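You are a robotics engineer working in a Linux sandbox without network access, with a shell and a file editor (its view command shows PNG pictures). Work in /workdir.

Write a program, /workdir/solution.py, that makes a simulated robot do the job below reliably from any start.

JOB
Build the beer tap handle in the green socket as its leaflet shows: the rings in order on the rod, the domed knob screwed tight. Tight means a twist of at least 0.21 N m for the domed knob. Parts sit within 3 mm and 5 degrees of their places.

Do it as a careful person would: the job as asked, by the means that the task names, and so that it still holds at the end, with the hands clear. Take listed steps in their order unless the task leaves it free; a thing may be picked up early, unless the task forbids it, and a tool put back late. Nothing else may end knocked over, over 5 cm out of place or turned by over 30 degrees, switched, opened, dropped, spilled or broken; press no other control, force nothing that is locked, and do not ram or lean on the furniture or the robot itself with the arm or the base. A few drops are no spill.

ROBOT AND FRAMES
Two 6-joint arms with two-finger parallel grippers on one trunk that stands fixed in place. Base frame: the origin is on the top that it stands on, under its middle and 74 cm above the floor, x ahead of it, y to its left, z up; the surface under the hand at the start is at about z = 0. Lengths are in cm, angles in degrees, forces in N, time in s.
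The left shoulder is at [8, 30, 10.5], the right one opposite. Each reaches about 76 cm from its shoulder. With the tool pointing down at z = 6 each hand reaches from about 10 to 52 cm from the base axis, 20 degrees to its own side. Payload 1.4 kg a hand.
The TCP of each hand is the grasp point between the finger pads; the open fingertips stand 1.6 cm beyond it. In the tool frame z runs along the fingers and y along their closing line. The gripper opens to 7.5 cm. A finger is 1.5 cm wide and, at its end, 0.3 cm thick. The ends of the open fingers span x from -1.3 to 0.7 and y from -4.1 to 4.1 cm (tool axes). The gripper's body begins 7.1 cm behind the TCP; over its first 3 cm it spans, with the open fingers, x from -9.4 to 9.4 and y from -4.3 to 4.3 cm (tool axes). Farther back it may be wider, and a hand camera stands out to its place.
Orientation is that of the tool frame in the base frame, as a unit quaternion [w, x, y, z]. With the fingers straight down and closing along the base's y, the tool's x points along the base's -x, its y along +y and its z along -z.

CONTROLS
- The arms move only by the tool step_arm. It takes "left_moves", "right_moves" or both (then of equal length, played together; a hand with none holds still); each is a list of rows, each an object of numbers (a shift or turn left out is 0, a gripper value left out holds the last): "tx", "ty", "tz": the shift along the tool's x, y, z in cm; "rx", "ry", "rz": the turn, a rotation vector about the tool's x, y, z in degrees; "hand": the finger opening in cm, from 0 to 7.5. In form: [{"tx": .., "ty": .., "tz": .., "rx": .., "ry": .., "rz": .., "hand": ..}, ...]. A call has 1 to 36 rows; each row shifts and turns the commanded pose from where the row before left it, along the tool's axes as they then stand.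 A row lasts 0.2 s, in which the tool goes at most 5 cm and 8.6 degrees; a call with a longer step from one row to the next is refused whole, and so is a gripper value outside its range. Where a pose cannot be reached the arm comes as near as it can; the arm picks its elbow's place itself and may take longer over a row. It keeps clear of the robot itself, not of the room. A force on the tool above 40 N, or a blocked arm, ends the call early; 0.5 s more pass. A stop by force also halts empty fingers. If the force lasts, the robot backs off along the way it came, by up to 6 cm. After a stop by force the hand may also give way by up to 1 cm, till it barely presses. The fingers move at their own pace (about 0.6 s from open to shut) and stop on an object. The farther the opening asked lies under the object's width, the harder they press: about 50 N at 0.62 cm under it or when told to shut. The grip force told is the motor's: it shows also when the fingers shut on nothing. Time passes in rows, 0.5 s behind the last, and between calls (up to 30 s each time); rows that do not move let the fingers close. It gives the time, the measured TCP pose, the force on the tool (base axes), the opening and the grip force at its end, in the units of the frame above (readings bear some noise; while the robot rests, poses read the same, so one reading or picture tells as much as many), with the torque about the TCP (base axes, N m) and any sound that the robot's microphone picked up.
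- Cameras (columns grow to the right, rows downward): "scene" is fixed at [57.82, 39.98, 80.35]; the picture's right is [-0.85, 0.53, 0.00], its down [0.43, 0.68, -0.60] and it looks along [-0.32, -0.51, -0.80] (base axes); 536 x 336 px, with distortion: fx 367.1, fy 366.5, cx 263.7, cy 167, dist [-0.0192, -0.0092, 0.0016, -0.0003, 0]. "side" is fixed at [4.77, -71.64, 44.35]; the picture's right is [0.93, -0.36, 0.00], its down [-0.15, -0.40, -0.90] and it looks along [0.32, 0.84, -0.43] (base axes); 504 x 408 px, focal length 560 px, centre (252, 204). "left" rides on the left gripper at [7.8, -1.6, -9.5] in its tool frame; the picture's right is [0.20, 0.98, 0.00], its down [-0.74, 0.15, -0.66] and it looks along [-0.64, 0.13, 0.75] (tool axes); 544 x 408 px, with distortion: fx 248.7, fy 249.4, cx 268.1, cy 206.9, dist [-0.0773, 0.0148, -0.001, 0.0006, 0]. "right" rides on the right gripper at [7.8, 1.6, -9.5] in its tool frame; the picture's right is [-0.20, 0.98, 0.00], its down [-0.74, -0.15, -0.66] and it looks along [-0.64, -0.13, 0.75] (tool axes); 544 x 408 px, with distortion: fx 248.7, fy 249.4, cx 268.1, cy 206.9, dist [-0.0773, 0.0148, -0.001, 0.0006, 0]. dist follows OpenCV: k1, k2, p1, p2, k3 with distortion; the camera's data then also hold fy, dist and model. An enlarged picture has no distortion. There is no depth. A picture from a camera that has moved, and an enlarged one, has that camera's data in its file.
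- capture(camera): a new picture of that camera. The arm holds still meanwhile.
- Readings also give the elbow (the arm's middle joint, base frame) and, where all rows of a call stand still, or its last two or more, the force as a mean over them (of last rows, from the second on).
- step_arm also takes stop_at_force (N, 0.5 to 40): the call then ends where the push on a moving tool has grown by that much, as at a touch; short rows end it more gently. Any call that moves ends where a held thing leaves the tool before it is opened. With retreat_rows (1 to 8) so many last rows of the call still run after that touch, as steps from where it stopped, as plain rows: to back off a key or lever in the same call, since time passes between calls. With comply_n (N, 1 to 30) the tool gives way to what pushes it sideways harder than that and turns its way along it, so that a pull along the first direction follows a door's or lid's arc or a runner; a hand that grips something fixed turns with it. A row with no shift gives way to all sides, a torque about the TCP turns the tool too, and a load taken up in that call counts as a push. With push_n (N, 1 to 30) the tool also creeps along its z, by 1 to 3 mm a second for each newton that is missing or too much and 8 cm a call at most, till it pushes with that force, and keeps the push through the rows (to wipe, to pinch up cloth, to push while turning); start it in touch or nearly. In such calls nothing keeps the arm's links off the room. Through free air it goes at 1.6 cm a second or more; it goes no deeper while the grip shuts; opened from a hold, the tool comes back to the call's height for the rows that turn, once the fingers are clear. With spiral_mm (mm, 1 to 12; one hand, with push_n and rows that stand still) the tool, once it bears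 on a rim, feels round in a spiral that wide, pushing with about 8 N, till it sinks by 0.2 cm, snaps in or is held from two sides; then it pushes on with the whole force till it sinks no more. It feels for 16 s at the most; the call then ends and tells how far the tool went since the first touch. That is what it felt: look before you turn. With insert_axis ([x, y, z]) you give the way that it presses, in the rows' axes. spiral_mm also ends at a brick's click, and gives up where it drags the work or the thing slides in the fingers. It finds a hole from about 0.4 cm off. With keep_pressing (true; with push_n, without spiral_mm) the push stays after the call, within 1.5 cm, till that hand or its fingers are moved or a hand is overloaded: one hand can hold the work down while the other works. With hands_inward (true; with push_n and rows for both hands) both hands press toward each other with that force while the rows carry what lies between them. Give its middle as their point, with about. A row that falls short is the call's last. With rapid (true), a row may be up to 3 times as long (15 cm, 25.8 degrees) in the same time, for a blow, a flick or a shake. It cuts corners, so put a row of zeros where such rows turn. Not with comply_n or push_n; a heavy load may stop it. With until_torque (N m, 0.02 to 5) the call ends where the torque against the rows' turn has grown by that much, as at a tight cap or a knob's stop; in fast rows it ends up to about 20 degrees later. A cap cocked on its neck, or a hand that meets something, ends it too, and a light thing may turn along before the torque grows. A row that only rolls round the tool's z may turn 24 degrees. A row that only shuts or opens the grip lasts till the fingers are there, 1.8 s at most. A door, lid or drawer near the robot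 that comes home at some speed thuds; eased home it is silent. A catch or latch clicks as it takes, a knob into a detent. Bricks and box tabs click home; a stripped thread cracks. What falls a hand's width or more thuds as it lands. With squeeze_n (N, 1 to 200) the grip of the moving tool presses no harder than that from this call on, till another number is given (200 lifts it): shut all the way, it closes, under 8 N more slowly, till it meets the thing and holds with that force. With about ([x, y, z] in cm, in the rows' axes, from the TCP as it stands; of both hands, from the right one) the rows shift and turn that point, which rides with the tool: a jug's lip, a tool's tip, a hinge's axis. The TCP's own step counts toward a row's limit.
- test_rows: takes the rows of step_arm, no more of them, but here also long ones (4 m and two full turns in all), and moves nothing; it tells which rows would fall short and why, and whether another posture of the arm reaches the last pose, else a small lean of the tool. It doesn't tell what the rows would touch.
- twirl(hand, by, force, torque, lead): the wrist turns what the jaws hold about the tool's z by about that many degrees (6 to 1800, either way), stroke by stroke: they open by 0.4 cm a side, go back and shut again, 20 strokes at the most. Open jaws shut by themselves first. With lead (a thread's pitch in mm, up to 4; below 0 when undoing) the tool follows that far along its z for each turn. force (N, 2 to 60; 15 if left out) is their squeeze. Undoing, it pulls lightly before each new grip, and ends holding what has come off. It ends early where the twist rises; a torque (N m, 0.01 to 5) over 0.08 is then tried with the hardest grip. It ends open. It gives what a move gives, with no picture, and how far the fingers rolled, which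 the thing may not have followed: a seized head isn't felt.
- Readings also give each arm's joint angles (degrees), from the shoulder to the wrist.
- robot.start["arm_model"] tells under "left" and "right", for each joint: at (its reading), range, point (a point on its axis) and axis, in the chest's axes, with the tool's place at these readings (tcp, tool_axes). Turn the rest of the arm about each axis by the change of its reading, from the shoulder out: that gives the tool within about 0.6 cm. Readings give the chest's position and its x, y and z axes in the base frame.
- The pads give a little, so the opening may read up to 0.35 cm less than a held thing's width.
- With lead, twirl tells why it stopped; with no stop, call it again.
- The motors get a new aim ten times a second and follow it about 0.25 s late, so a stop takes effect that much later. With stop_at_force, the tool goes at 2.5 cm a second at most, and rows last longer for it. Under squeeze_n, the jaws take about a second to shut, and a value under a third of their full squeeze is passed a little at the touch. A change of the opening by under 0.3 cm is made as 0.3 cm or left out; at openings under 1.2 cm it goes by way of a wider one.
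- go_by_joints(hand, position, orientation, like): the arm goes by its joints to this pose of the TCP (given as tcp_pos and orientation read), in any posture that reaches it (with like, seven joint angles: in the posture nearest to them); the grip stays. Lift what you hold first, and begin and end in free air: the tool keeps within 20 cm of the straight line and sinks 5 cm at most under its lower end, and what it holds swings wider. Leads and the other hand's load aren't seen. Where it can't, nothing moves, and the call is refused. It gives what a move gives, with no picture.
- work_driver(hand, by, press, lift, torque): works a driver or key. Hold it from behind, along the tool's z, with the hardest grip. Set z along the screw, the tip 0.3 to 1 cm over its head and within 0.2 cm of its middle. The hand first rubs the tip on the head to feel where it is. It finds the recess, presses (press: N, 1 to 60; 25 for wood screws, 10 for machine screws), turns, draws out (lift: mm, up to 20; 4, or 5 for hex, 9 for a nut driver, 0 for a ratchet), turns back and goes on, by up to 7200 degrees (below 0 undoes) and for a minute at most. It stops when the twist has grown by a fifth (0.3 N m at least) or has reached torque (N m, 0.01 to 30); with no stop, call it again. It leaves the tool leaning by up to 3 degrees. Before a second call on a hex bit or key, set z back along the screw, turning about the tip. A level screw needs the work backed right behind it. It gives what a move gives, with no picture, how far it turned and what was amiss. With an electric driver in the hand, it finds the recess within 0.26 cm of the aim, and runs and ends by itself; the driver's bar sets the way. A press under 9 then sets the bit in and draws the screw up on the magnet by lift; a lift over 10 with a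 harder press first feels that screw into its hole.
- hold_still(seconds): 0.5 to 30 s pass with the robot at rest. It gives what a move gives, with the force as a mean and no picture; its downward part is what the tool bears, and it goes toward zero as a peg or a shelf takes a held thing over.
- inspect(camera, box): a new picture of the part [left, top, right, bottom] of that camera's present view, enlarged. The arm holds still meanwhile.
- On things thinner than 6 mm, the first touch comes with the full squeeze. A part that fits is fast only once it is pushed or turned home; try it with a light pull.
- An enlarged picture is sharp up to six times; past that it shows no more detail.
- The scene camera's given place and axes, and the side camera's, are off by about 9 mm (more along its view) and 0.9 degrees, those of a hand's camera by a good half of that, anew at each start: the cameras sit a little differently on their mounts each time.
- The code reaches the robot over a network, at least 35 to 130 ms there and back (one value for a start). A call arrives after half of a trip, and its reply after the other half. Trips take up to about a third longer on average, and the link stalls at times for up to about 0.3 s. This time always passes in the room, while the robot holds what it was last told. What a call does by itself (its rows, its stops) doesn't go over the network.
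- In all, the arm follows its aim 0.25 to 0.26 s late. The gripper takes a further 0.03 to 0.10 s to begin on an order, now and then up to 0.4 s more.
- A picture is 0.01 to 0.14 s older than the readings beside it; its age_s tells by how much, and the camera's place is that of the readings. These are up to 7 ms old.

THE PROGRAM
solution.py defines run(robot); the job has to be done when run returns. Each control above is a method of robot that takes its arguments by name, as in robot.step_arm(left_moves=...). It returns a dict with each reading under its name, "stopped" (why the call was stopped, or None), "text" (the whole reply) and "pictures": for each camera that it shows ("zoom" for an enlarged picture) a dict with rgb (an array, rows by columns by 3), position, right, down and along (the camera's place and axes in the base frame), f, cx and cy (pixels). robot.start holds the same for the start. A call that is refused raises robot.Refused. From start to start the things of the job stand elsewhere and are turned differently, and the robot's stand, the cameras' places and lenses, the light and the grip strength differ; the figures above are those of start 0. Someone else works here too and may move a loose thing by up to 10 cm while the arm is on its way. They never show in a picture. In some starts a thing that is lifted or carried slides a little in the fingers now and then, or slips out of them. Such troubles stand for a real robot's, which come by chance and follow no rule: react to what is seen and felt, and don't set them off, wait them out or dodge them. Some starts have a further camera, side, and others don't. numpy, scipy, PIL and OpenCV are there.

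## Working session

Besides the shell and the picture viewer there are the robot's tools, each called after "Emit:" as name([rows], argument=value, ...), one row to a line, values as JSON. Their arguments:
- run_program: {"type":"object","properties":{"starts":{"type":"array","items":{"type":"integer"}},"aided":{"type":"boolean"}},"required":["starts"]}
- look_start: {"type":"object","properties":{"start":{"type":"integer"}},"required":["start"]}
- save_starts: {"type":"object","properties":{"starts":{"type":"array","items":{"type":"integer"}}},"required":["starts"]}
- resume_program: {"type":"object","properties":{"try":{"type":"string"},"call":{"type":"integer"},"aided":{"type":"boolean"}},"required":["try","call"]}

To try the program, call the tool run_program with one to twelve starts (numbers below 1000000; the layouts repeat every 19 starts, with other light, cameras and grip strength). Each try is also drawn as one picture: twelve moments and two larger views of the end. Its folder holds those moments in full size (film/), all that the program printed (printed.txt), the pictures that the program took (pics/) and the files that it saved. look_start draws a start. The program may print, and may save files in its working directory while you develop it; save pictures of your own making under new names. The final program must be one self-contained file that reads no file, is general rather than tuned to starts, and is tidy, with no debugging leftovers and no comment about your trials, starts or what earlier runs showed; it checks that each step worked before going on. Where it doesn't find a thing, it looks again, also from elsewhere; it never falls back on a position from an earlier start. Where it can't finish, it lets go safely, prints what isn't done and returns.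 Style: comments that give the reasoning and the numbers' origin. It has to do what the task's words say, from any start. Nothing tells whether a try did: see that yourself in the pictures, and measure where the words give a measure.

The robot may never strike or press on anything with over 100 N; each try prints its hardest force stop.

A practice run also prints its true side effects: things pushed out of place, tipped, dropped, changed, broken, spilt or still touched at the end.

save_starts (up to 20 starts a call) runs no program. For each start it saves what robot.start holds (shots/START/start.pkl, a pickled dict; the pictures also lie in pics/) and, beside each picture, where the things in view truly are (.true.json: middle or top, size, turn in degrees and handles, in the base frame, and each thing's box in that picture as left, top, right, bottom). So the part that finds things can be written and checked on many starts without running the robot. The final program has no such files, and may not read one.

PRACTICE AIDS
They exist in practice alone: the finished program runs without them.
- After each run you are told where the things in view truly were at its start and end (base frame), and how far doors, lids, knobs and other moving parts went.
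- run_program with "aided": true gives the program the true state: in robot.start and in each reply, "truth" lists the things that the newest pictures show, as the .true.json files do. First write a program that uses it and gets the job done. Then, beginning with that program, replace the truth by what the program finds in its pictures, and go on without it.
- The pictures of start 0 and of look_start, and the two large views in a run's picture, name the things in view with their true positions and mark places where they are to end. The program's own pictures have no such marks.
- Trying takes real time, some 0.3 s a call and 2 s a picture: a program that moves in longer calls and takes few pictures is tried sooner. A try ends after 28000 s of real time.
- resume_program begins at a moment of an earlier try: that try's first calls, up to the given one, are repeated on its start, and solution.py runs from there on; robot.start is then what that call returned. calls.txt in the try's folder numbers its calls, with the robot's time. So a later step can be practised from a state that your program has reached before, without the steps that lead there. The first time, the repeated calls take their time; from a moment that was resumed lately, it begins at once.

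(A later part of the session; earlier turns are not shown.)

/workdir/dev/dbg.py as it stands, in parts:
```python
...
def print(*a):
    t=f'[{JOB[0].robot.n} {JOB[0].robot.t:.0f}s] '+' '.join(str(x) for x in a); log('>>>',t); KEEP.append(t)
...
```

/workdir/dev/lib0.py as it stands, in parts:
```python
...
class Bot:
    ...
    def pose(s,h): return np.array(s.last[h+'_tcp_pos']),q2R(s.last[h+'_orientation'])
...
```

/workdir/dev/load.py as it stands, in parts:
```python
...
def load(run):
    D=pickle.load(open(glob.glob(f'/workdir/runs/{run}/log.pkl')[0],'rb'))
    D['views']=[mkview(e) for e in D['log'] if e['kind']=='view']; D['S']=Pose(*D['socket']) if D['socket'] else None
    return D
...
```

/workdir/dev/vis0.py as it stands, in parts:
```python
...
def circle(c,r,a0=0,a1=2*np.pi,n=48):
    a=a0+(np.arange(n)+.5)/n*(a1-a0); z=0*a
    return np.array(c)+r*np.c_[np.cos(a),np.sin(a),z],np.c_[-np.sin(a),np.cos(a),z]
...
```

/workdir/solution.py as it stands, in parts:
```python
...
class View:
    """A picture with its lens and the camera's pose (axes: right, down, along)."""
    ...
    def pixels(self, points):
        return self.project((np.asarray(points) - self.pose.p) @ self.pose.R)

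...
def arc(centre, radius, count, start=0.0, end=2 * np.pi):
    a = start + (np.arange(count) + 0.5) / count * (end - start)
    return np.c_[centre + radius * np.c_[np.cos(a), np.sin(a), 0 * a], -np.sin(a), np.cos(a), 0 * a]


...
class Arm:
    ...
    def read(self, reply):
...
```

Emit:
run_program(starts=[112,113,114,115,116,117,118,119,120,121])

```text
start 112: the program ran to its end; ended at 509 s after 457 calls; force stops 0; side effects: none; picture: runs/050_start112/film.png
truly, at the start (base frame, cm): core rod middle [28.0, -22.0, 8.6], turned -70.0 degrees; brown foot ring middle [18.6, -27.3, 1.1], turned 32.0 degrees; pale ring middle [18.8, -20.6, 0.8], turned 148.0 degrees; red cone ring middle [15.6, 8.6, 1.2], turned -76.0 degrees; black ring middle [27.9, -32.0, 0.8], turned -74.0 degrees; label barrel middle [17.8, 1.0, 1.5], turned -15.0 degrees; oak shoulder ring middle [11.9, -6.3, 0.8], turned -94.0 degrees; domed knob middle [25.8, 7.9, 1.6], turned 9.0 degrees; wide green sleeve middle [26.5, 24.0, 3.8], turned 90.0 degrees; red sleeve middle [19.5, 33.0, 3.8], turned 90.0 degrees; black thumb nut middle [22.5, 46.0, 12.5], turned -90.0 degrees; clamp washer middle [22.5, 46.0, 10.7], turned 90.0 degrees; worn sleeve middle [22.5, 46.0, 6.2], turned 90.0 degrees; leaflet middle [46.9, 46.0, 13.3], turned -90.0 degrees; leaflet middle [47.4, -13.5, 13.3], turned -90.0 degrees; pale slat middle [6.9, -45.6, 2.3], turned 0.0 degrees
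truly, at the end (base frame, cm): core rod middle [22.5, -10.0, 9.2], turned -90.0 degrees; brown foot ring middle [22.5, -10.0, 5.1], turned 91.0 degrees; pale ring middle [22.5, -10.0, 7.0], turned 112.0 degrees; red cone ring middle [22.5, -10.0, 9.0], turned -108.0 degrees; black ring middle [22.5, -10.0, 10.9], turned 0.0 degrees; label barrel middle [22.5, -10.0, 13.2], turned -32.0 degrees; oak shoulder ring middle [9.1, -0.3, 0.8], turned -96.0 degrees; domed knob middle [25.8, 7.9, 1.6], turned 9.0 degrees; black thumb nut middle [22.5, 46.0, 12.5], turned -90.0 degrees; red sleeve middle [19.5, 33.0, 3.8], turned 90.0 degrees; worn sleeve middle [22.5, 46.0, 6.2], turned 90.0 degrees; wide green sleeve middle [26.5, 24.0, 3.8], turned 90.0 degrees; handle peg middle [24.0, -58.3, 3.2], turned -90.0 degrees; pale slat middle [6.9, -45.6, 2.3], turned 0.0 degrees; pale slat middle [6.9, -49.8, 2.3], turned 0.0 degrees; leaflet middle [46.9, 46.0, 13.3], turned -90.0 degrees
Trouble with the oak shoulder ring: no free grasp on the oak shoulder ring.
Trouble with the oak shoulder ring: no free grasp on the oak shoulder ring.
Trouble with the oak shoulder ring: no free grasp on the oak shoulder ring.
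Trouble with the oak shoulder ring: no free grasp on the oak shoulder ring.
Trouble with the oak shoulder ring: no free grasp on the oak shoulder ring.
Trouble with the oak shoulder ring: no free grasp on the oak shoulder ring.
Giving up: the oak shoulder ring did not get to its place in 6 tries. Not done: oak shoulder ring, domed knob.

start 113: the program ran to its end; ended at 783 s after 630 calls; force stops 0; side effects: none; picture: runs/050_start113/film.png
truly, at the start (base frame, cm): core rod middle [38.0, -22.0, 8.6], turned -70.0 degrees; brown foot ring middle [31.8, -0.3, 1.1], turned 149.0 degrees; pale ring middle [29.6, -32.4, 0.8], turned -123.0 degrees; red cone ring middle [21.8, -14.1, 1.2], turned -144.0 degrees; black ring middle [37.9, -35.6, 0.8], turned 172.0 degrees; label barrel middle [31.2, 7.0, 1.5], turned 79.0 degrees; oak shoulder ring middle [30.4, -22.8, 0.8], turned 10.0 degrees; domed knob middle [40.9, -13.6, 1.6], turned 40.0 degrees; wide green sleeve middle [36.5, 24.0, 3.8], turned 90.0 degrees; red sleeve middle [29.5, 33.0, 3.8], turned 90.0 degrees; black thumb nut middle [32.5, 46.0, 12.5], turned -90.0 degrees; worn sleeve middle [32.5, 46.0, 6.2], turned 90.0 degrees; leaflet middle [55.1, -17.5, 13.3], turned -89.0 degrees; leaflet middle [56.9, 46.0, 13.3], turned -90.0 degrees; pale slat middle [16.9, -45.5, 2.3], turned 0.0 degrees; handle peg middle [34.0, -58.3, 3.2], turned -90.0 degrees
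truly, at the end (base frame, cm): core rod middle [32.5, -10.0, 9.2], turned -33.0 degrees; brown foot ring middle [32.5, -10.0, 5.1], turned 107.0 degrees; pale ring middle [32.5, -10.0, 7.0], turned -95.0 degrees; red cone ring middle [32.5, -10.0, 9.0], turned -158.0 degrees; black ring middle [32.5, -10.0, 10.9], turned -164.0 degrees; label barrel middle [32.5, -10.0, 13.2], turned 35.0 degrees; oak shoulder ring middle [32.5, -10.0, 15.5], turned -5.0 degrees; domed knob middle [32.5, -10.0, 17.9], turned 27.0 degrees; black thumb nut middle [32.5, 46.0, 12.5], turned -90.0 degrees; red sleeve middle [29.5, 33.0, 3.8], turned 90.0 degrees; pale slat middle [16.9, -45.5, 2.3], turned 0.0 degrees; pale slat middle [16.9, -49.8, 2.3], turned 0.0 degrees; wide green sleeve middle [36.5, 24.0, 3.8], turned 90.0 degrees; pale slat middle [16.9, -54.0, 2.3], turned 0.0 degrees; handle peg middle [34.0, -58.3, 3.2], turned -90.0 degrees; pale slat middle [16.9, -58.2, 2.3], turned 0.0 degrees
The knob is tight: 0.38 N m, where 0.21 are asked.
The tap handle is built.

start 114: the program ran to its end; ended at 882 s after 665 calls; force stops 0; side effects: none; picture: runs/050_start114/film.png
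truly, at the start (base frame, cm): core rod middle [43.0, -17.0, 8.6], turned -70.0 degrees; brown foot ring middle [47.5, 15.1, 1.1], turned -168.0 degrees; pale ring middle [30.0, -23.8, 0.8], turned 115.0 degrees; red cone ring middle [34.4, -16.8, 1.2], turned 39.0 degrees; black ring middle [37.5, 13.4, 0.8], turned 108.0 degrees; label barrel middle [45.2, 6.8, 1.5], turned 135.0 degrees; oak shoulder ring middle [33.5, 5.3, 0.8], turned -136.0 degrees; domed knob middle [46.0, 20.6, 1.6], turned -18.0 degrees; wide green sleeve middle [41.5, 29.0, 3.8], turned 90.0 degrees; red sleeve middle [34.5, 38.0, 3.8], turned 90.0 degrees; black thumb nut middle [37.5, 51.0, 12.5], turned -90.0 degrees; clamp washer middle [37.5, 51.0, 10.7], turned 90.0 degrees; worn sleeve middle [37.5, 51.0, 6.2], turned 90.0 degrees; pale slat middle [21.9, -40.6, 2.3], turned 0.0 degrees; handle peg middle [39.0, -53.3, 3.2], turned -90.0 degrees; pale slat middle [21.9, -44.8, 2.3], turned 0.0 degrees
truly, at the end (base frame, cm): core rod middle [37.5, -5.0, 9.2], turned -33.0 degrees; brown foot ring middle [37.5, -5.0, 5.1], turned 88.0 degrees; pale ring middle [37.5, -5.0, 7.0], turned 47.0 degrees; red cone ring middle [37.5, -5.0, 9.0], turned -39.0 degrees; black ring middle [37.5, -5.0, 10.9], turned -9.0 degrees; label barrel middle [37.5, -5.0, 13.2], turned 82.0 degrees; oak shoulder ring middle [37.5, -5.0, 15.5], turned 95.0 degrees; domed knob middle [37.5, -5.0, 17.9], turned -57.0 degrees; pale slat middle [21.9, -40.6, 2.3], turned 0.0 degrees; pale slat middle [21.9, -44.8, 2.3], turned 0.0 degrees; pale slat middle [21.9, -49.0, 2.3], turned 0.0 degrees; pale slat middle [21.9, -53.2, 2.3], turned 0.0 degrees; wide green sleeve middle [41.5, 29.0, 3.8], turned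 90.0 degrees; handle peg middle [39.0, -53.3, 3.2], turned -90.0 degrees; red slat middle [21.9, -57.4, 2.3], turned 0.0 degrees; handle peg middle [39.0, -58.8, 3.2], turned -90.0 degrees
The knob is tight: 0.41 N m, where 0.21 are asked.
The tap handle is built.

start 115: the program ran to its end; ended at 711 s after 572 calls; force stops 0; side effects: none; picture: runs/050_start115/film.png
truly, at the start (base frame, cm): core rod middle [42.9, -27.1, 8.6], turned -74.0 degrees; brown foot ring middle [37.0, -30.6, 1.1], turned -145.0 degrees; pale ring middle [28.6, -11.9, 0.8], turned -118.0 degrees; red cone ring middle [45.9, -11.4, 1.2], turned 82.0 degrees; black ring middle [27.8, -22.2, 0.8], turned 97.0 degrees; label barrel middle [40.5, 2.3, 1.5], turned 58.0 degrees; oak shoulder ring middle [27.1, -36.6, 0.8], turned -72.0 degrees; domed knob middle [36.7, 10.0, 1.6], turned -129.0 degrees; red sleeve middle [34.5, 28.0, 3.8], turned 90.0 degrees; black thumb nut middle [37.5, 41.0, 12.5], turned -90.0 degrees; clamp washer middle [37.5, 41.0, 10.7], turned 90.0 degrees; worn sleeve middle [37.5, 41.0, 6.2], turned 90.0 degrees; wide green sleeve middle [41.5, 19.0, 3.8], turned 90.0 degrees; leaflet middle [61.9, 41.0, 13.3], turned -90.0 degrees; leaflet middle [62.4, -16.5, 13.3], turned -92.0 degrees; pale slat middle [21.9, -50.6, 2.3], turned 0.0 degrees
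truly, at the end (base frame, cm): core rod middle [37.5, -15.0, 9.2], turned -33.0 degrees; brown foot ring middle [37.5, -15.0, 5.1], turned -151.0 degrees; pale ring middle [37.5, -15.1, 7.0], turned -95.0 degrees; red cone ring middle [37.5, -15.0, 9.0], turned 100.0 degrees; black ring middle [37.5, -15.0, 10.9], turned 130.0 degrees; label barrel middle [37.5, -15.0, 13.2], turned 35.0 degrees; oak shoulder ring middle [37.5, -15.0, 15.5], turned -22.0 degrees; domed knob middle [37.5, -15.0, 17.9], turned -165.0 degrees; black thumb nut middle [37.5, 41.0, 12.5], turned -90.0 degrees; clamp washer middle [37.5, 41.0, 10.7], turned 90.0 degrees; worn sleeve middle [37.5, 41.0, 6.2], turned 90.0 degrees; red sleeve middle [34.5, 28.0, 3.8], turned 90.0 degrees; pale slat middle [21.9, -50.6, 2.3], turned 0.0 degrees; pale slat middle [21.9, -54.8, 2.3], turned 0.0 degrees; wide green sleeve middle [41.5, 19.0, 3.8], turned 90.0 degrees; pale slat middle [21.9, -59.0, 2.3], turned 0.0 degrees
The knob is tight: 0.36 N m, where 0.21 are asked.
The tap handle is built.

start 116: the program ran to its end; ended at 764 s after 592 calls; force stops 0; side effects: none; picture: runs/050_start116/film.png
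truly, at the start (base frame, cm): core rod middle [38.0, -22.0, 8.6], turned -70.0 degrees; brown foot ring middle [20.4, -12.1, 1.1], turned 127.0 degrees; pale ring middle [28.6, -25.6, 0.8], turned 122.0 degrees; red cone ring middle [35.9, 11.0, 1.2], turned 153.0 degrees; black ring middle [20.7, -20.1, 0.8], turned 113.0 degrees; label barrel middle [41.9, -6.7, 1.5], turned -32.0 degrees; oak shoulder ring middle [18.9, 1.1, 0.8], turned -123.0 degrees; domed knob middle [31.2, 3.0, 1.6], turned -37.0 degrees; wide green sleeve middle [36.5, 24.0, 3.8], turned 90.0 degrees; red sleeve middle [29.5, 33.0, 3.8], turned 90.0 degrees; black thumb nut middle [32.5, 46.0, 12.5], turned -90.0 degrees; clamp washer middle [32.5, 46.0, 10.7], turned 90.0 degrees; worn sleeve middle [32.5, 46.0, 6.2], turned 90.0 degrees; leaflet middle [56.9, 46.0, 13.3], turned -90.0 degrees; pale slat middle [16.9, -45.5, 2.3], turned 0.0 degrees; pale slat middle [16.9, -49.8, 2.3], turned 0.0 degrees
truly, at the end (base frame, cm): core rod middle [32.5, -10.0, 9.2], turned -33.0 degrees; brown foot ring middle [32.5, -10.0, 5.1], turned 115.0 degrees; pale ring middle [32.5, -10.0, 7.0], turned 157.0 degrees; red cone ring middle [32.5, -10.0, 9.0], turned 135.0 degrees; black ring middle [32.5, -10.0, 10.9], turned 143.0 degrees; label barrel middle [32.5, -10.0, 13.2], turned 5.0 degrees; oak shoulder ring middle [32.5, -10.0, 15.5], turned -137.0 degrees; domed knob middle [32.5, -10.0, 17.9], turned -59.0 degrees; black thumb nut middle [32.5, 46.0, 12.5], turned -90.0 degrees; clamp washer middle [32.5, 46.0, 10.7], turned 90.0 degrees; red sleeve middle [29.5, 33.0, 3.8], turned 90.0 degrees; worn sleeve middle [32.5, 46.0, 6.2], turned 90.0 degrees; pale slat middle [16.9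, -45.5, 2.3], turned 0.0 degrees; wide green sleeve middle [36.5, 24.0, 3.8], turned 90.0 degrees; pale slat middle [16.9, -49.8, 2.3], turned 0.0 degrees; pale slat middle [16.9, -54.0, 2.3], turned 0.0 degrees
Trouble with the oak shoulder ring: the right arm stopped short: stopped in row 4 (right hand): the held thing left the tool; the commanded pose is now the measured one.
The knob is tight: 0.38 N m, where 0.21 are asked.
The tap handle is built.

start 117: the program ran to its end; ended at 701 s after 555 calls; force stops 0; side effects: none; picture: runs/050_start117/film.png
truly, at the start (base frame, cm): core rod middle [43.6, -28.4, 8.6], turned -72.0 degrees; brown foot ring middle [36.5, 10.4, 1.1], turned 117.0 degrees; pale ring middle [48.1, -27.7, 0.8], turned 58.0 degrees; red cone ring middle [23.7, -15.5, 1.2], turned -166.0 degrees; black ring middle [27.8, -30.9, 0.8], turned -57.0 degrees; label barrel middle [30.5, -20.0, 1.5], turned 6.0 degrees; oak shoulder ring middle [40.3, -40.8, 0.8], turned 4.0 degrees; domed knob middle [47.8, -14.3, 1.6], turned -174.0 degrees; red sleeve middle [34.5, 28.0, 3.8], turned 90.0 degrees; black thumb nut middle [37.5, 41.0, 12.5], turned -90.0 degrees; clamp washer middle [37.5, 41.0, 10.7], turned 90.0 degrees; worn sleeve middle [37.5, 41.0, 6.2], turned 90.0 degrees; wide green sleeve middle [41.5, 19.0, 3.8], turned 90.0 degrees; leaflet middle [61.9, 41.0, 13.3], turned -90.0 degrees; pale slat middle [21.9, -50.6, 2.3], turned 0.0 degrees; leaflet middle [62.9, -6.6, 13.3], turned -89.0 degrees
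truly, at the end (base frame, cm): core rod middle [37.5, -15.0, 9.2], turned -33.0 degrees; brown foot ring middle [37.5, -15.0, 5.1], turned 81.0 degrees; pale ring middle [37.5, -15.0, 7.0], turned 87.0 degrees; red cone ring middle [37.5, -15.0, 9.0], turned -179.0 degrees; black ring middle [37.5, -15.0, 10.9], turned -21.0 degrees; label barrel middle [37.5, -15.0, 13.2], turned -4.0 degrees; oak shoulder ring middle [37.5, -14.9, 15.5], turned 43.0 degrees; domed knob middle [37.5, -15.0, 17.9], turned 143.0 degrees; black thumb nut middle [37.5, 41.0, 12.5], turned -90.0 degrees; red sleeve middle [34.5, 28.0, 3.8], turned 90.0 degrees; pale slat middle [21.9, -50.6, 2.3], turned 0.0 degrees; pale slat middle [21.9, -54.8, 2.3], turned 0.0 degrees; pale slat middle [21.9, -59.0, 2.3], turned 0.0 degrees; wide green sleeve middle [41.5, 19.0, 3.8], turned 90.0 degrees; pale slat middle [21.9, -63.2, 2.3], turned 0.0 degrees; handle peg middle [39.0, -63.3, 3.2], turned -90.0 degrees
The knob is tight: 0.41 N m, where 0.21 are asked.
The tap handle is built.

start 118: the program ran to its end; ended at 731 s after 582 calls; force stops 0; side effects: none; picture: runs/050_start118/film.png
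truly, at the start (base frame, cm): core rod middle [33.0, -22.0, 8.6], turned -70.0 degrees; brown foot ring middle [17.2, -3.1, 1.1], turned 104.0 degrees; pale ring middle [19.0, -9.9, 0.8], turned -135.0 degrees; red cone ring middle [22.3, 4.7, 1.2], turned 149.0 degrees; black ring middle [32.7, 3.7, 0.8], turned -31.0 degrees; label barrel middle [36.1, -14.0, 1.5], turned 113.0 degrees; oak shoulder ring middle [27.2, -28.9, 0.8], turned -64.0 degrees; domed knob middle [19.0, 14.4, 1.6], turned -26.0 degrees; wide green sleeve middle [31.5, 24.0, 3.8], turned 90.0 degrees; red sleeve middle [24.5, 33.0, 3.8], turned 90.0 degrees; black thumb nut middle [27.5, 46.0, 12.5], turned -90.0 degrees; clamp washer middle [27.5, 46.0, 10.7], turned 90.0 degrees; leaflet middle [51.9, 46.0, 13.3], turned -90.0 degrees; worn sleeve middle [27.5, 46.0, 6.2], turned 90.0 degrees; leaflet middle [52.1, -11.0, 13.3], turned -89.0 degrees; pale slat middle [11.9, -45.6, 2.3], turned 0.0 degrees
truly, at the end (base frame, cm): core rod middle [27.5, -10.0, 9.2], turned -33.0 degrees; brown foot ring middle [27.5, -10.0, 5.1], turned 78.0 degrees; pale ring middle [27.5, -10.0, 7.0], turned -97.0 degrees; red cone ring middle [27.5, -10.0, 9.0], turned 124.0 degrees; black ring middle [27.5, -10.0, 10.9], turned -42.0 degrees; label barrel middle [27.5, -10.0, 13.2], turned -160.0 degrees; oak shoulder ring middle [27.5, -10.0, 15.5], turned -72.0 degrees; domed knob middle [27.5, -10.0, 17.9], turned -67.0 degrees; black thumb nut middle [27.5, 46.0, 12.5], turned -90.0 degrees; clamp washer middle [27.5, 46.0, 10.7], turned 90.0 degrees; worn sleeve middle [27.5, 46.0, 6.2], turned 90.0 degrees; red sleeve middle [24.5, 33.0, 3.8], turned 90.0 degrees; wide green sleeve middle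 [31.5, 24.0, 3.8], turned 90.0 degrees; pale slat middle [11.9, -45.6, 2.3], turned 0.0 degrees; pale slat middle [11.9, -49.8, 2.3], turned 0.0 degrees; handle peg middle [29.0, -58.3, 3.2], turned -90.0 degrees
The knob is tight: 0.39 N m, where 0.21 are asked.
The tap handle is built.

start 119: the program ran to its end; ended at 772 s after 594 calls; force stops 0; side effects: none; picture: runs/050_start119/film.png
truly, at the start (base frame, cm): core rod middle [42.9, -26.6, 8.6], turned -74.0 degrees; brown foot ring middle [14.1, -23.7, 1.1], turned -120.0 degrees; pale ring middle [39.8, -34.9, 0.8], turned 119.0 degrees; red cone ring middle [47.6, -2.6, 1.2], turned 55.0 degrees; black ring middle [22.0, -20.2, 0.8], turned -109.0 degrees; label barrel middle [32.0, 0.5, 1.5], turned 171.0 degrees; oak shoulder ring middle [48.3, -29.1, 0.8], turned -97.0 degrees; domed knob middle [47.3, -17.3, 1.6], turned -35.0 degrees; red sleeve middle [34.5, 28.0, 3.8], turned 90.0 degrees; black thumb nut middle [37.5, 41.0, 12.5], turned -90.0 degrees; clamp washer middle [37.5, 41.0, 10.7], turned 90.0 degrees; worn sleeve middle [37.5, 41.0, 6.2], turned 90.0 degrees; wide green sleeve middle [41.5, 19.0, 3.8], turned 90.0 degrees; leaflet middle [61.9, 41.0, 13.3], turned -90.0 degrees; leaflet middle [62.4, -17.5, 13.3], turned -90.0 degrees; pale slat middle [21.9, -50.6, 2.3], turned 0.0 degrees
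truly, at the end (base frame, cm): core rod middle [37.5, -15.0, 9.2], turned -33.0 degrees; brown foot ring middle [37.5, -15.0, 5.1], turned 147.0 degrees; pale ring middle [37.5, -15.0, 7.0], turned 23.0 degrees; red cone ring middle [37.6, -15.0, 9.0], turned -81.0 degrees; black ring middle [37.5, -15.0, 10.9], turned 129.0 degrees; label barrel middle [37.5, -15.0, 13.2], turned 2.0 degrees; oak shoulder ring middle [37.6, -15.0, 15.5], turned 135.0 degrees; domed knob middle [37.5, -15.0, 17.9], turned -67.0 degrees; black thumb nut middle [37.5, 41.0, 12.5], turned -90.0 degrees; clamp washer middle [37.5, 41.0, 10.7], turned 90.0 degrees; worn sleeve middle [37.5, 41.0, 6.2], turned 90.0 degrees; red sleeve middle [34.5, 28.0, 3.8], turned 90.0 degrees; pale slat middle [21.9, -50.6, 2.3], turned 0.0 degrees; pale slat middle [21.9, -54.8, 2.3], turned 0.0 degrees; wide green sleeve middle [41.5, 19.0, 3.8], turned 90.0 degrees; pale slat middle [21.9, -59.0, 2.3], turned 0.0 degrees
The knob is tight: 0.49 N m, where 0.21 are asked.
The tap handle is built.

start 120: the program ran to its end; ended at 775 s after 572 calls; force stops 0; side effects: none; picture: runs/050_start120/film.png
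truly, at the start (base frame, cm): core rod middle [38.0, -22.0, 8.6], turned -70.0 degrees; brown foot ring middle [26.1, 5.8, 1.1], turned -169.0 degrees; pale ring middle [26.7, -28.9, 0.8], turned -130.0 degrees; red cone ring middle [40.0, 6.0, 1.2], turned -96.0 degrees; black ring middle [13.8, -23.0, 0.8], turned -142.0 degrees; label barrel middle [26.6, 13.2, 1.5], turned -22.0 degrees; oak shoulder ring middle [38.8, -3.6, 0.8], turned -115.0 degrees; domed knob middle [18.1, -10.3, 1.6], turned 63.0 degrees; wide green sleeve middle [36.5, 24.0, 3.8], turned 90.0 degrees; red sleeve middle [29.5, 33.0, 3.8], turned 90.0 degrees; clamp washer middle [32.5, 46.0, 10.7], turned 90.0 degrees; worn sleeve middle [32.5, 46.0, 6.2], turned 90.0 degrees; leaflet middle [57.3, -14.2, 13.3], turned -88.0 degrees; leaflet middle [56.9, 46.0, 13.3], turned -90.0 degrees; pale slat middle [16.9, -45.5, 2.3], turned 0.0 degrees; pale slat middle [16.9, -49.8, 2.3], turned 0.0 degrees
truly, at the end (base frame, cm): core rod middle [32.5, -10.0, 9.2], turned -33.0 degrees; brown foot ring middle [32.5, -10.0, 5.1], turned 165.0 degrees; pale ring middle [32.6, -10.0, 7.0], turned -73.0 degrees; red cone ring middle [32.5, -10.1, 9.0], turned -110.0 degrees; black ring middle [32.5, -10.0, 10.9], turned -91.0 degrees; label barrel middle [32.6, -10.0, 13.2], turned -53.0 degrees; oak shoulder ring middle [32.6, -10.0, 15.5], turned -105.0 degrees; domed knob middle [32.5, -10.0, 17.9], turned 42.0 degrees; clamp washer middle [32.5, 46.0, 10.7], turned 90.0 degrees; red sleeve middle [29.5, 33.0, 3.8], turned 90.0 degrees; worn sleeve middle [32.5, 46.0, 6.2], turned 90.0 degrees; pale slat middle [16.9, -45.5, 2.3], turned 0.0 degrees; pale slat middle [16.9, -49.8,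 2.3], turned 0.0 degrees; wide green sleeve middle [36.5, 24.0, 3.8], turned 90.0 degrees; pale slat middle [16.9, -54.0, 2.3], turned 0.0 degrees; pale slat middle [16.9, -58.2, 2.3], turned 0.0 degrees
The knob is tight: 0.39 N m, where 0.21 are asked.
The tap handle is built.

start 121: the program ran to its end; ended at 733 s after 553 calls; force stops 0; side effects: none; picture: runs/050_start121/film.png
truly, at the start (base frame, cm): core rod middle [33.0, -27.0, 8.6], turned -70.0 degrees; brown foot ring middle [37.2, -20.9, 1.1], turned -54.0 degrees; pale ring middle [15.4, -16.3, 0.8], turned -11.0 degrees; red cone ring middle [26.8, -1.0, 1.2], turned -152.0 degrees; black ring middle [36.6, -13.7, 0.8], turned 67.0 degrees; label barrel middle [29.3, -37.4, 1.5], turned -164.0 degrees; oak shoulder ring middle [16.6, -9.4, 0.8], turned 98.0 degrees; domed knob middle [24.8, 11.5, 1.6], turned -158.0 degrees; wide green sleeve middle [31.5, 19.0, 3.8], turned 90.0 degrees; leaflet middle [51.9, 41.0, 13.3], turned -90.0 degrees; black thumb nut middle [27.5, 41.0, 12.5], turned -90.0 degrees; clamp washer middle [27.5, 41.0, 10.7], turned 90.0 degrees; red sleeve middle [24.5, 28.0, 3.8], turned 90.0 degrees; worn sleeve middle [27.5, 41.0, 6.2], turned 90.0 degrees; leaflet middle [52.4, -16.0, 13.3], turned -88.0 degrees; pale slat middle [11.9, -50.6, 2.3], turned 0.0 degrees
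truly, at the end (base frame, cm): core rod middle [27.5, -15.0, 9.2], turned -33.0 degrees; brown foot ring middle [27.5, -15.0, 5.1], turned -45.0 degrees; pale ring middle [27.5, -15.0, 7.0], turned -76.0 degrees; red cone ring middle [27.5, -15.0, 9.0], turned -174.0 degrees; black ring middle [27.5, -14.9, 10.9], turned 115.0 degrees; label barrel middle [27.5, -15.0, 13.2], turned -118.0 degrees; oak shoulder ring middle [27.5, -15.0, 15.5], turned 77.0 degrees; domed knob middle [27.5, -15.0, 17.9], turned 177.0 degrees; black thumb nut middle [27.5, 41.0, 12.5], turned -90.0 degrees; clamp washer middle [27.5, 41.0, 10.7], turned 90.0 degrees; worn sleeve middle [27.5, 41.0, 6.2], turned 90.0 degrees; red sleeve middle [24.5, 28.0, 3.8], turned 90.0 degrees; wide green sleeve middle [31.5, 19.0, 3.8], turned 90.0 degrees; pale slat middle [11.9, -50.6, 2.3], turned 0.0 degrees; pale slat middle [11.9, -54.8, 2.3], turned 0.0 degrees; handle peg middle [29.0, -63.3, 3.2], turned -90.0 degrees
The knob is tight: 0.36 N m, where 0.21 are asked.
The tap handle is built.
```

View /workdir/runs/050_start112/film.png

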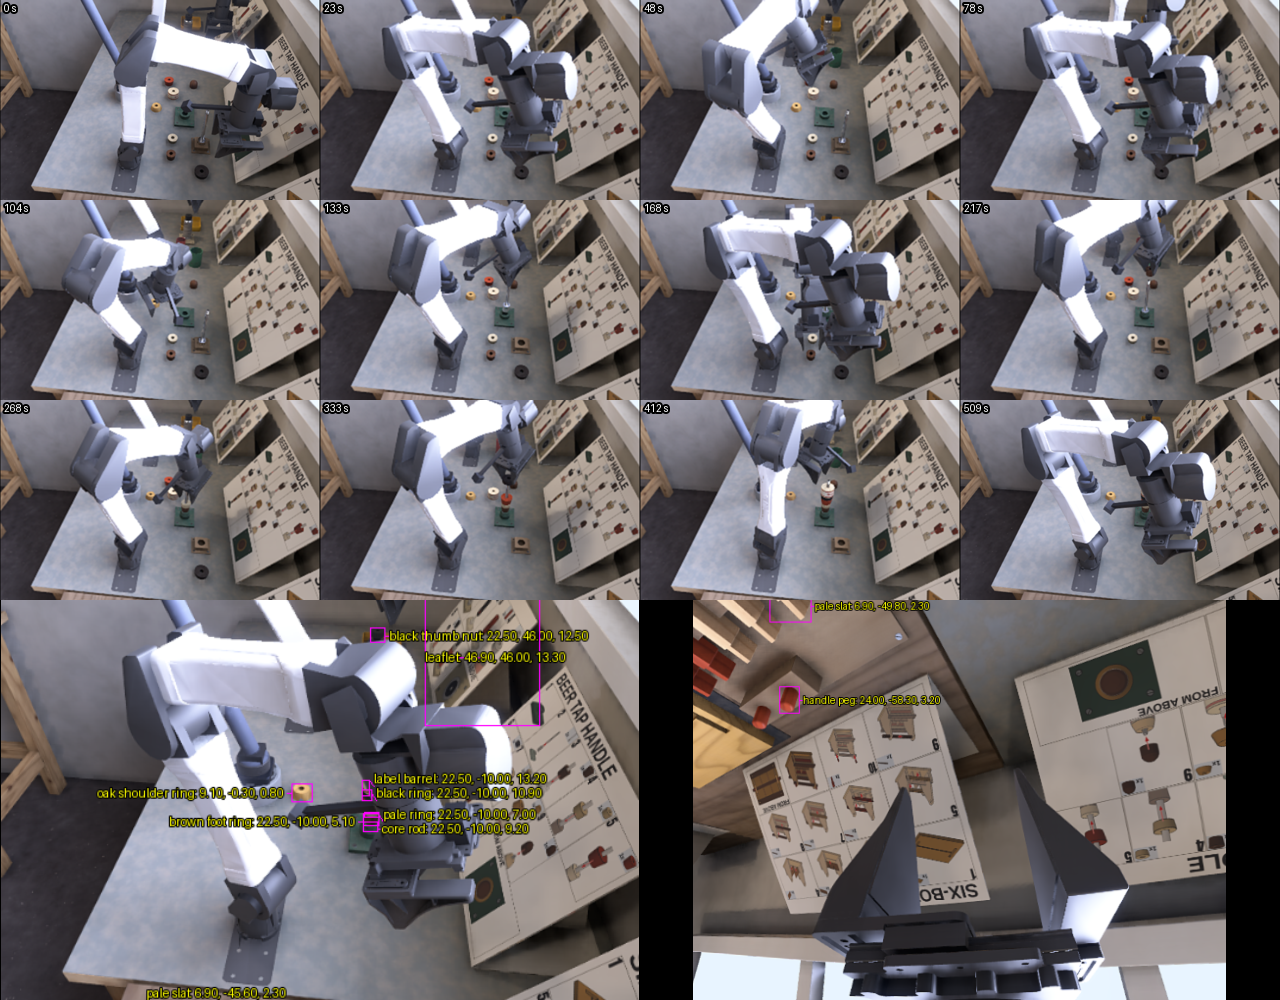

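```bash
cd /workdir; cp solution.py dev/solution_050.py; ls runs/050_start112 runs/050_start112/film; ls runs/050_start112/pics | tail -30; tail -75 runs/050_start112/calls.txt | cut -c1-150; ls dev
```

```text
runs/050_start112:
calls.txt
film
film.png
pics
printed.txt
solution.py

runs/050_start112/film:
00_0s.png
01_23s.png
02_48s.png
03_78s.png
04_104s.png
05_133s.png
06_168s.png
07_217s.png
08_268s.png
09_333s.png
10_412s.png
11_509s.png
467_zoom.json
467_zoom.png
468_zoom.json
468_zoom.png
473_zoom.json
473_zoom.png
475_zoom.json
475_zoom.png
477_zoom.json
477_zoom.png
480_right.json
480_right.png
481_zoom.json
481_zoom.png
482_zoom.json
482_zoom.png
483_zoom.json
483_zoom.png
484_zoom.json
484_zoom.png
485_zoom.json
485_zoom.png
486_zoom.json
486_zoom.png
487_zoom.json
487_zoom.png
493_zoom.json
493_zoom.png
495_zoom.json
495_zoom.png
383 432.0 s capture
384 432.1 s inspect
385 432.2 s inspect
386 432.3 s inspect
387 432.4 s inspect
388 432.5 s inspect
389 432.6 s inspect
390 432.7 s inspect
391 432.8 s inspect
392 432.9 s inspect
393 434.0 s step_arm
394 435.1 s step_arm
395 435.9 s step_arm
396 437.0 s step_arm
397 437.1 s inspect
398 440.5 s step_arm
399 440.5 s inspect
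400 445.4 s step_arm
401 445.4 s inspect
402 449.6 s step_arm
403 449.6 s capture
404 449.7 s inspect
405 449.8 s inspect
406 449.9 s inspect
407 450.0 s inspect
408 450.1 s inspect
409 450.2 s inspect
410 450.3 s inspect
411 451.4 s step_arm
412 452.5 s step_arm
413 453.2 s step_arm
414 454.4 s step_arm
415 458.6 s step_arm
416 458.7 s inspect
417 463.2 s step_arm
418 463.3 s inspect
419 468.4 s step_arm
420 468.5 s capture
421 468.6 s inspect
422 468.7 s inspect
423 468.8 s inspect
424 468.9 s inspect
425 468.9 s inspect
426 469.0 s inspect
427 470.1 s step_arm
428 471.3 s step_arm
429 472.0 s step_arm
430 473.2 s step_arm
431 473.2 s inspect
432 477.7 s step_arm
433 477.7 s inspect
434 481.1 s step_arm
435 481.2 s inspect
436 484.3 s step_arm
437 484.3 s capture
438 484.4 s inspect
439 484.5 s inspect
440 484.6 s inspect
441 484.7 s inspect
442 484.8 s inspect
443 484.9 s inspect
444 485.0 s inspect
445 486.1 s step_arm
446 487.3 s step_arm
447 488.0 s step_arm
448 489.2 s step_arm
449 493.6 s step_arm
450 493.6 s inspect
451 498.8 s step_arm
452 498.9 s inspect
453 499.7 s step_arm
454 500.9 s step_arm
455 501.6 s step_arm
456 502.8 s step_arm
457 509.2 s step_arm
D.pkl
call
cam0.py
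collect.py
core1.py
cycles
dbg.py
ed.py
exp1.py
exp10.py
exp11.py
exp12.py
exp13.py
exp14.py
exp15.py
exp16.py
exp17.py
exp2.py
exp3.py
exp4.py
exp5.py
exp6.py
exp7.py
exp8.py
exp9.py
exp_reach.py
kin.py
lib0.py
load.py
m1.py
m2.py
m3.py
offjob.py
pre.py
res.py
seed
set_fo.pkl
set_in.pkl
set_si.pkl
sheet.py
show.py
solution_050.py
src_030
src_032
src_048
src_049
src_old
stats.py
t1.py
t10.py
t11.py
t12.py
t13.py
t14.py
t15.py
t16.py
t17.py
t18.py
t19.py
t2.py
t20.py
t21.py
t22.py
t23.py
t24.py
t25.py
t3.py
t30.py
t31.py
t32.py
t33.py
t34.py
t35.py
t3b.py
t4.py
t40.py
t41.py
t42.py
t43.py
t44.py
t45.py
t46.py
t47.py
t48.py
t49.py
t5.py
t50.py
t51.py
t52.py
t53.py
t54.py
t55.py
t56.py
t57.py
t58.py
t59.py
t6.py
t7.py
t8.py
t9.py
vis0.py
w.sh
which
```

```bash
cd /workdir; cat dev/offjob.py; cat runs/050_start112/pics/480_right.json; ls runs/050_start112/pics | grep -v zoom | grep png | tr '\n' ' '; grep -n "column" -r dev/*.py | head
```

```text
exec(open('/workdir/dev/load.py').read())
class R: pass
def offjob(run):
    D=load(run); r=R(); r.start=D['start']; j=Job(r); j.socket=D['S']; j.room.map=np.float32(D['map']); j.room.least_height=2.4
    for a in j.arms:
        a.errors=D['arms'][a.name]['errors']; a.tcp_in_camera=D['arms'][a.name]['tcp']; a.sightings=[0]*5
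    W=world(D); T={t['name']:t for t in D['start']['truth']}
    j.room.posts.update({k:v for k,v in D['posts'].items() if k in('plate','boss','holder','rod','stack')})
    for k in PARTS:
        if k.name in T: j.note(k,Pose(W(T[k.name]['centre'])*[1,1,0],EYE))
    return j,D
{"position": [1.97, -23.04, 20.0], "right": [-0.4944, 0.8615, 0.1161], "down": [0.5119, 0.1805, 0.8399], "along": [0.7025, 0.4746, -0.5303], "f": 248.7, "cx": 268.1, "cy": 206.9, "fy": 249.4, "dist": [-0.0773, 0.0148, -0.001, 0.0006, 0], "model": "radial", "age_s": 0.042}000_left.png 000_right.png 000_scene.png 000_side.png 006_right.png 015_right.png 018_right.png 022_right.png 025_right.png 028_right.png 038_left.png 041_left.png 045_left.png 048_left.png 052_left.png 056_right.png 067_right.png 070_right.png 078_left.png 085_right.png 092_left.png 386_right.png 405_right.png 423_right.png 444_right.png 462_right.png 480_right.png dev/solution_050.py:915:        """The arms' bases, and the column 6 cm behind their middle, where the calibration puts them."""
dev/solution_050.py:918:        self.posts["column"] = (*np.mean(list(bases.values()), 0) - [6, 0], 6, 60)
dev/solution_050.py:945:        """Heights of the columns of cells that look unlike the table's grey from wherever they are seen."""
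```

View /workdir/runs/050_start112/pics/480_right.png

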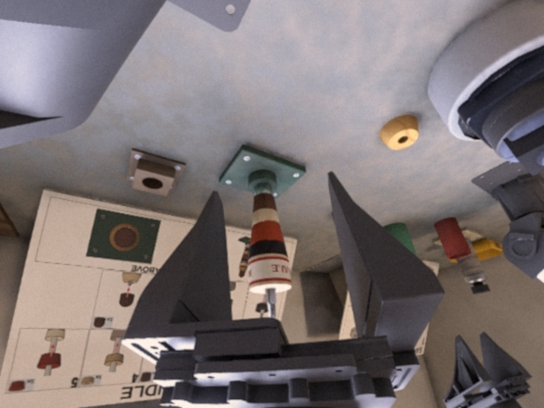

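```bash
cd /workdir; cat > dev/t60.py <<'EOF'
import sys,json,glob; import numpy as np, cv2
exec(open('/workdir/solution.py').read().split("# ---------------------------------------------------------------- arms")[0])
def V(p):
    d=json.load(open(p+'.json')); d['rgb']=cv2.imread(p+'.png')[...,::-1].copy(); return View(d)
out=[]
for n in ('000_scene','000_side','480_right','462_right','444_right','423_right'):
    v=V('runs/050_start112/pics/'+n); print(n,v.pose.p)
    c=v.pixels(np.array([[0,0,10.]]))[0]
    K=3
    im=cv2.resize(v.rgb,None,fx=K,fy=K,interpolation=cv2.INTER_CUBIC)
    for r,z in eval(sys.argv[1]):
        px=v.pixels(arc(np.array([float(sys.argv[2]),0,z]),r,60)[:,:3])
        for u in px: cv2.circle(im,tuple(np.int32((u+.5)*K)),1,(255,0,0),-1)
    x0=int(np.clip(c[0]*K-320,0,im.shape[1]-640)); y0=int(np.clip(c[1]*K-380,0,im.shape[0]-720))
    out.append(im[y0:y0+720,x0:x0+640])
cv2.imwrite('pics/a.png',np.vstack([np.hstack(out[:3]),np.hstack(out[3:])])[...,::-1])
EOF
python3 dev/t60.py "[(6,0),(6,2),(2.2,10),(2.2,20),(2.2,30)]" 0
```

```text
000_scene [ 18.57 -72.09  65.75]
000_side [-129.25 -225.35   72.2 ]
480_right [  1.97 -23.04  20.  ]
462_right [  1.81 -18.47  20.88]
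444_right [  3.51 -16.66  18.04]
423_right [ 20.86 -16.49  21.2 ]
```

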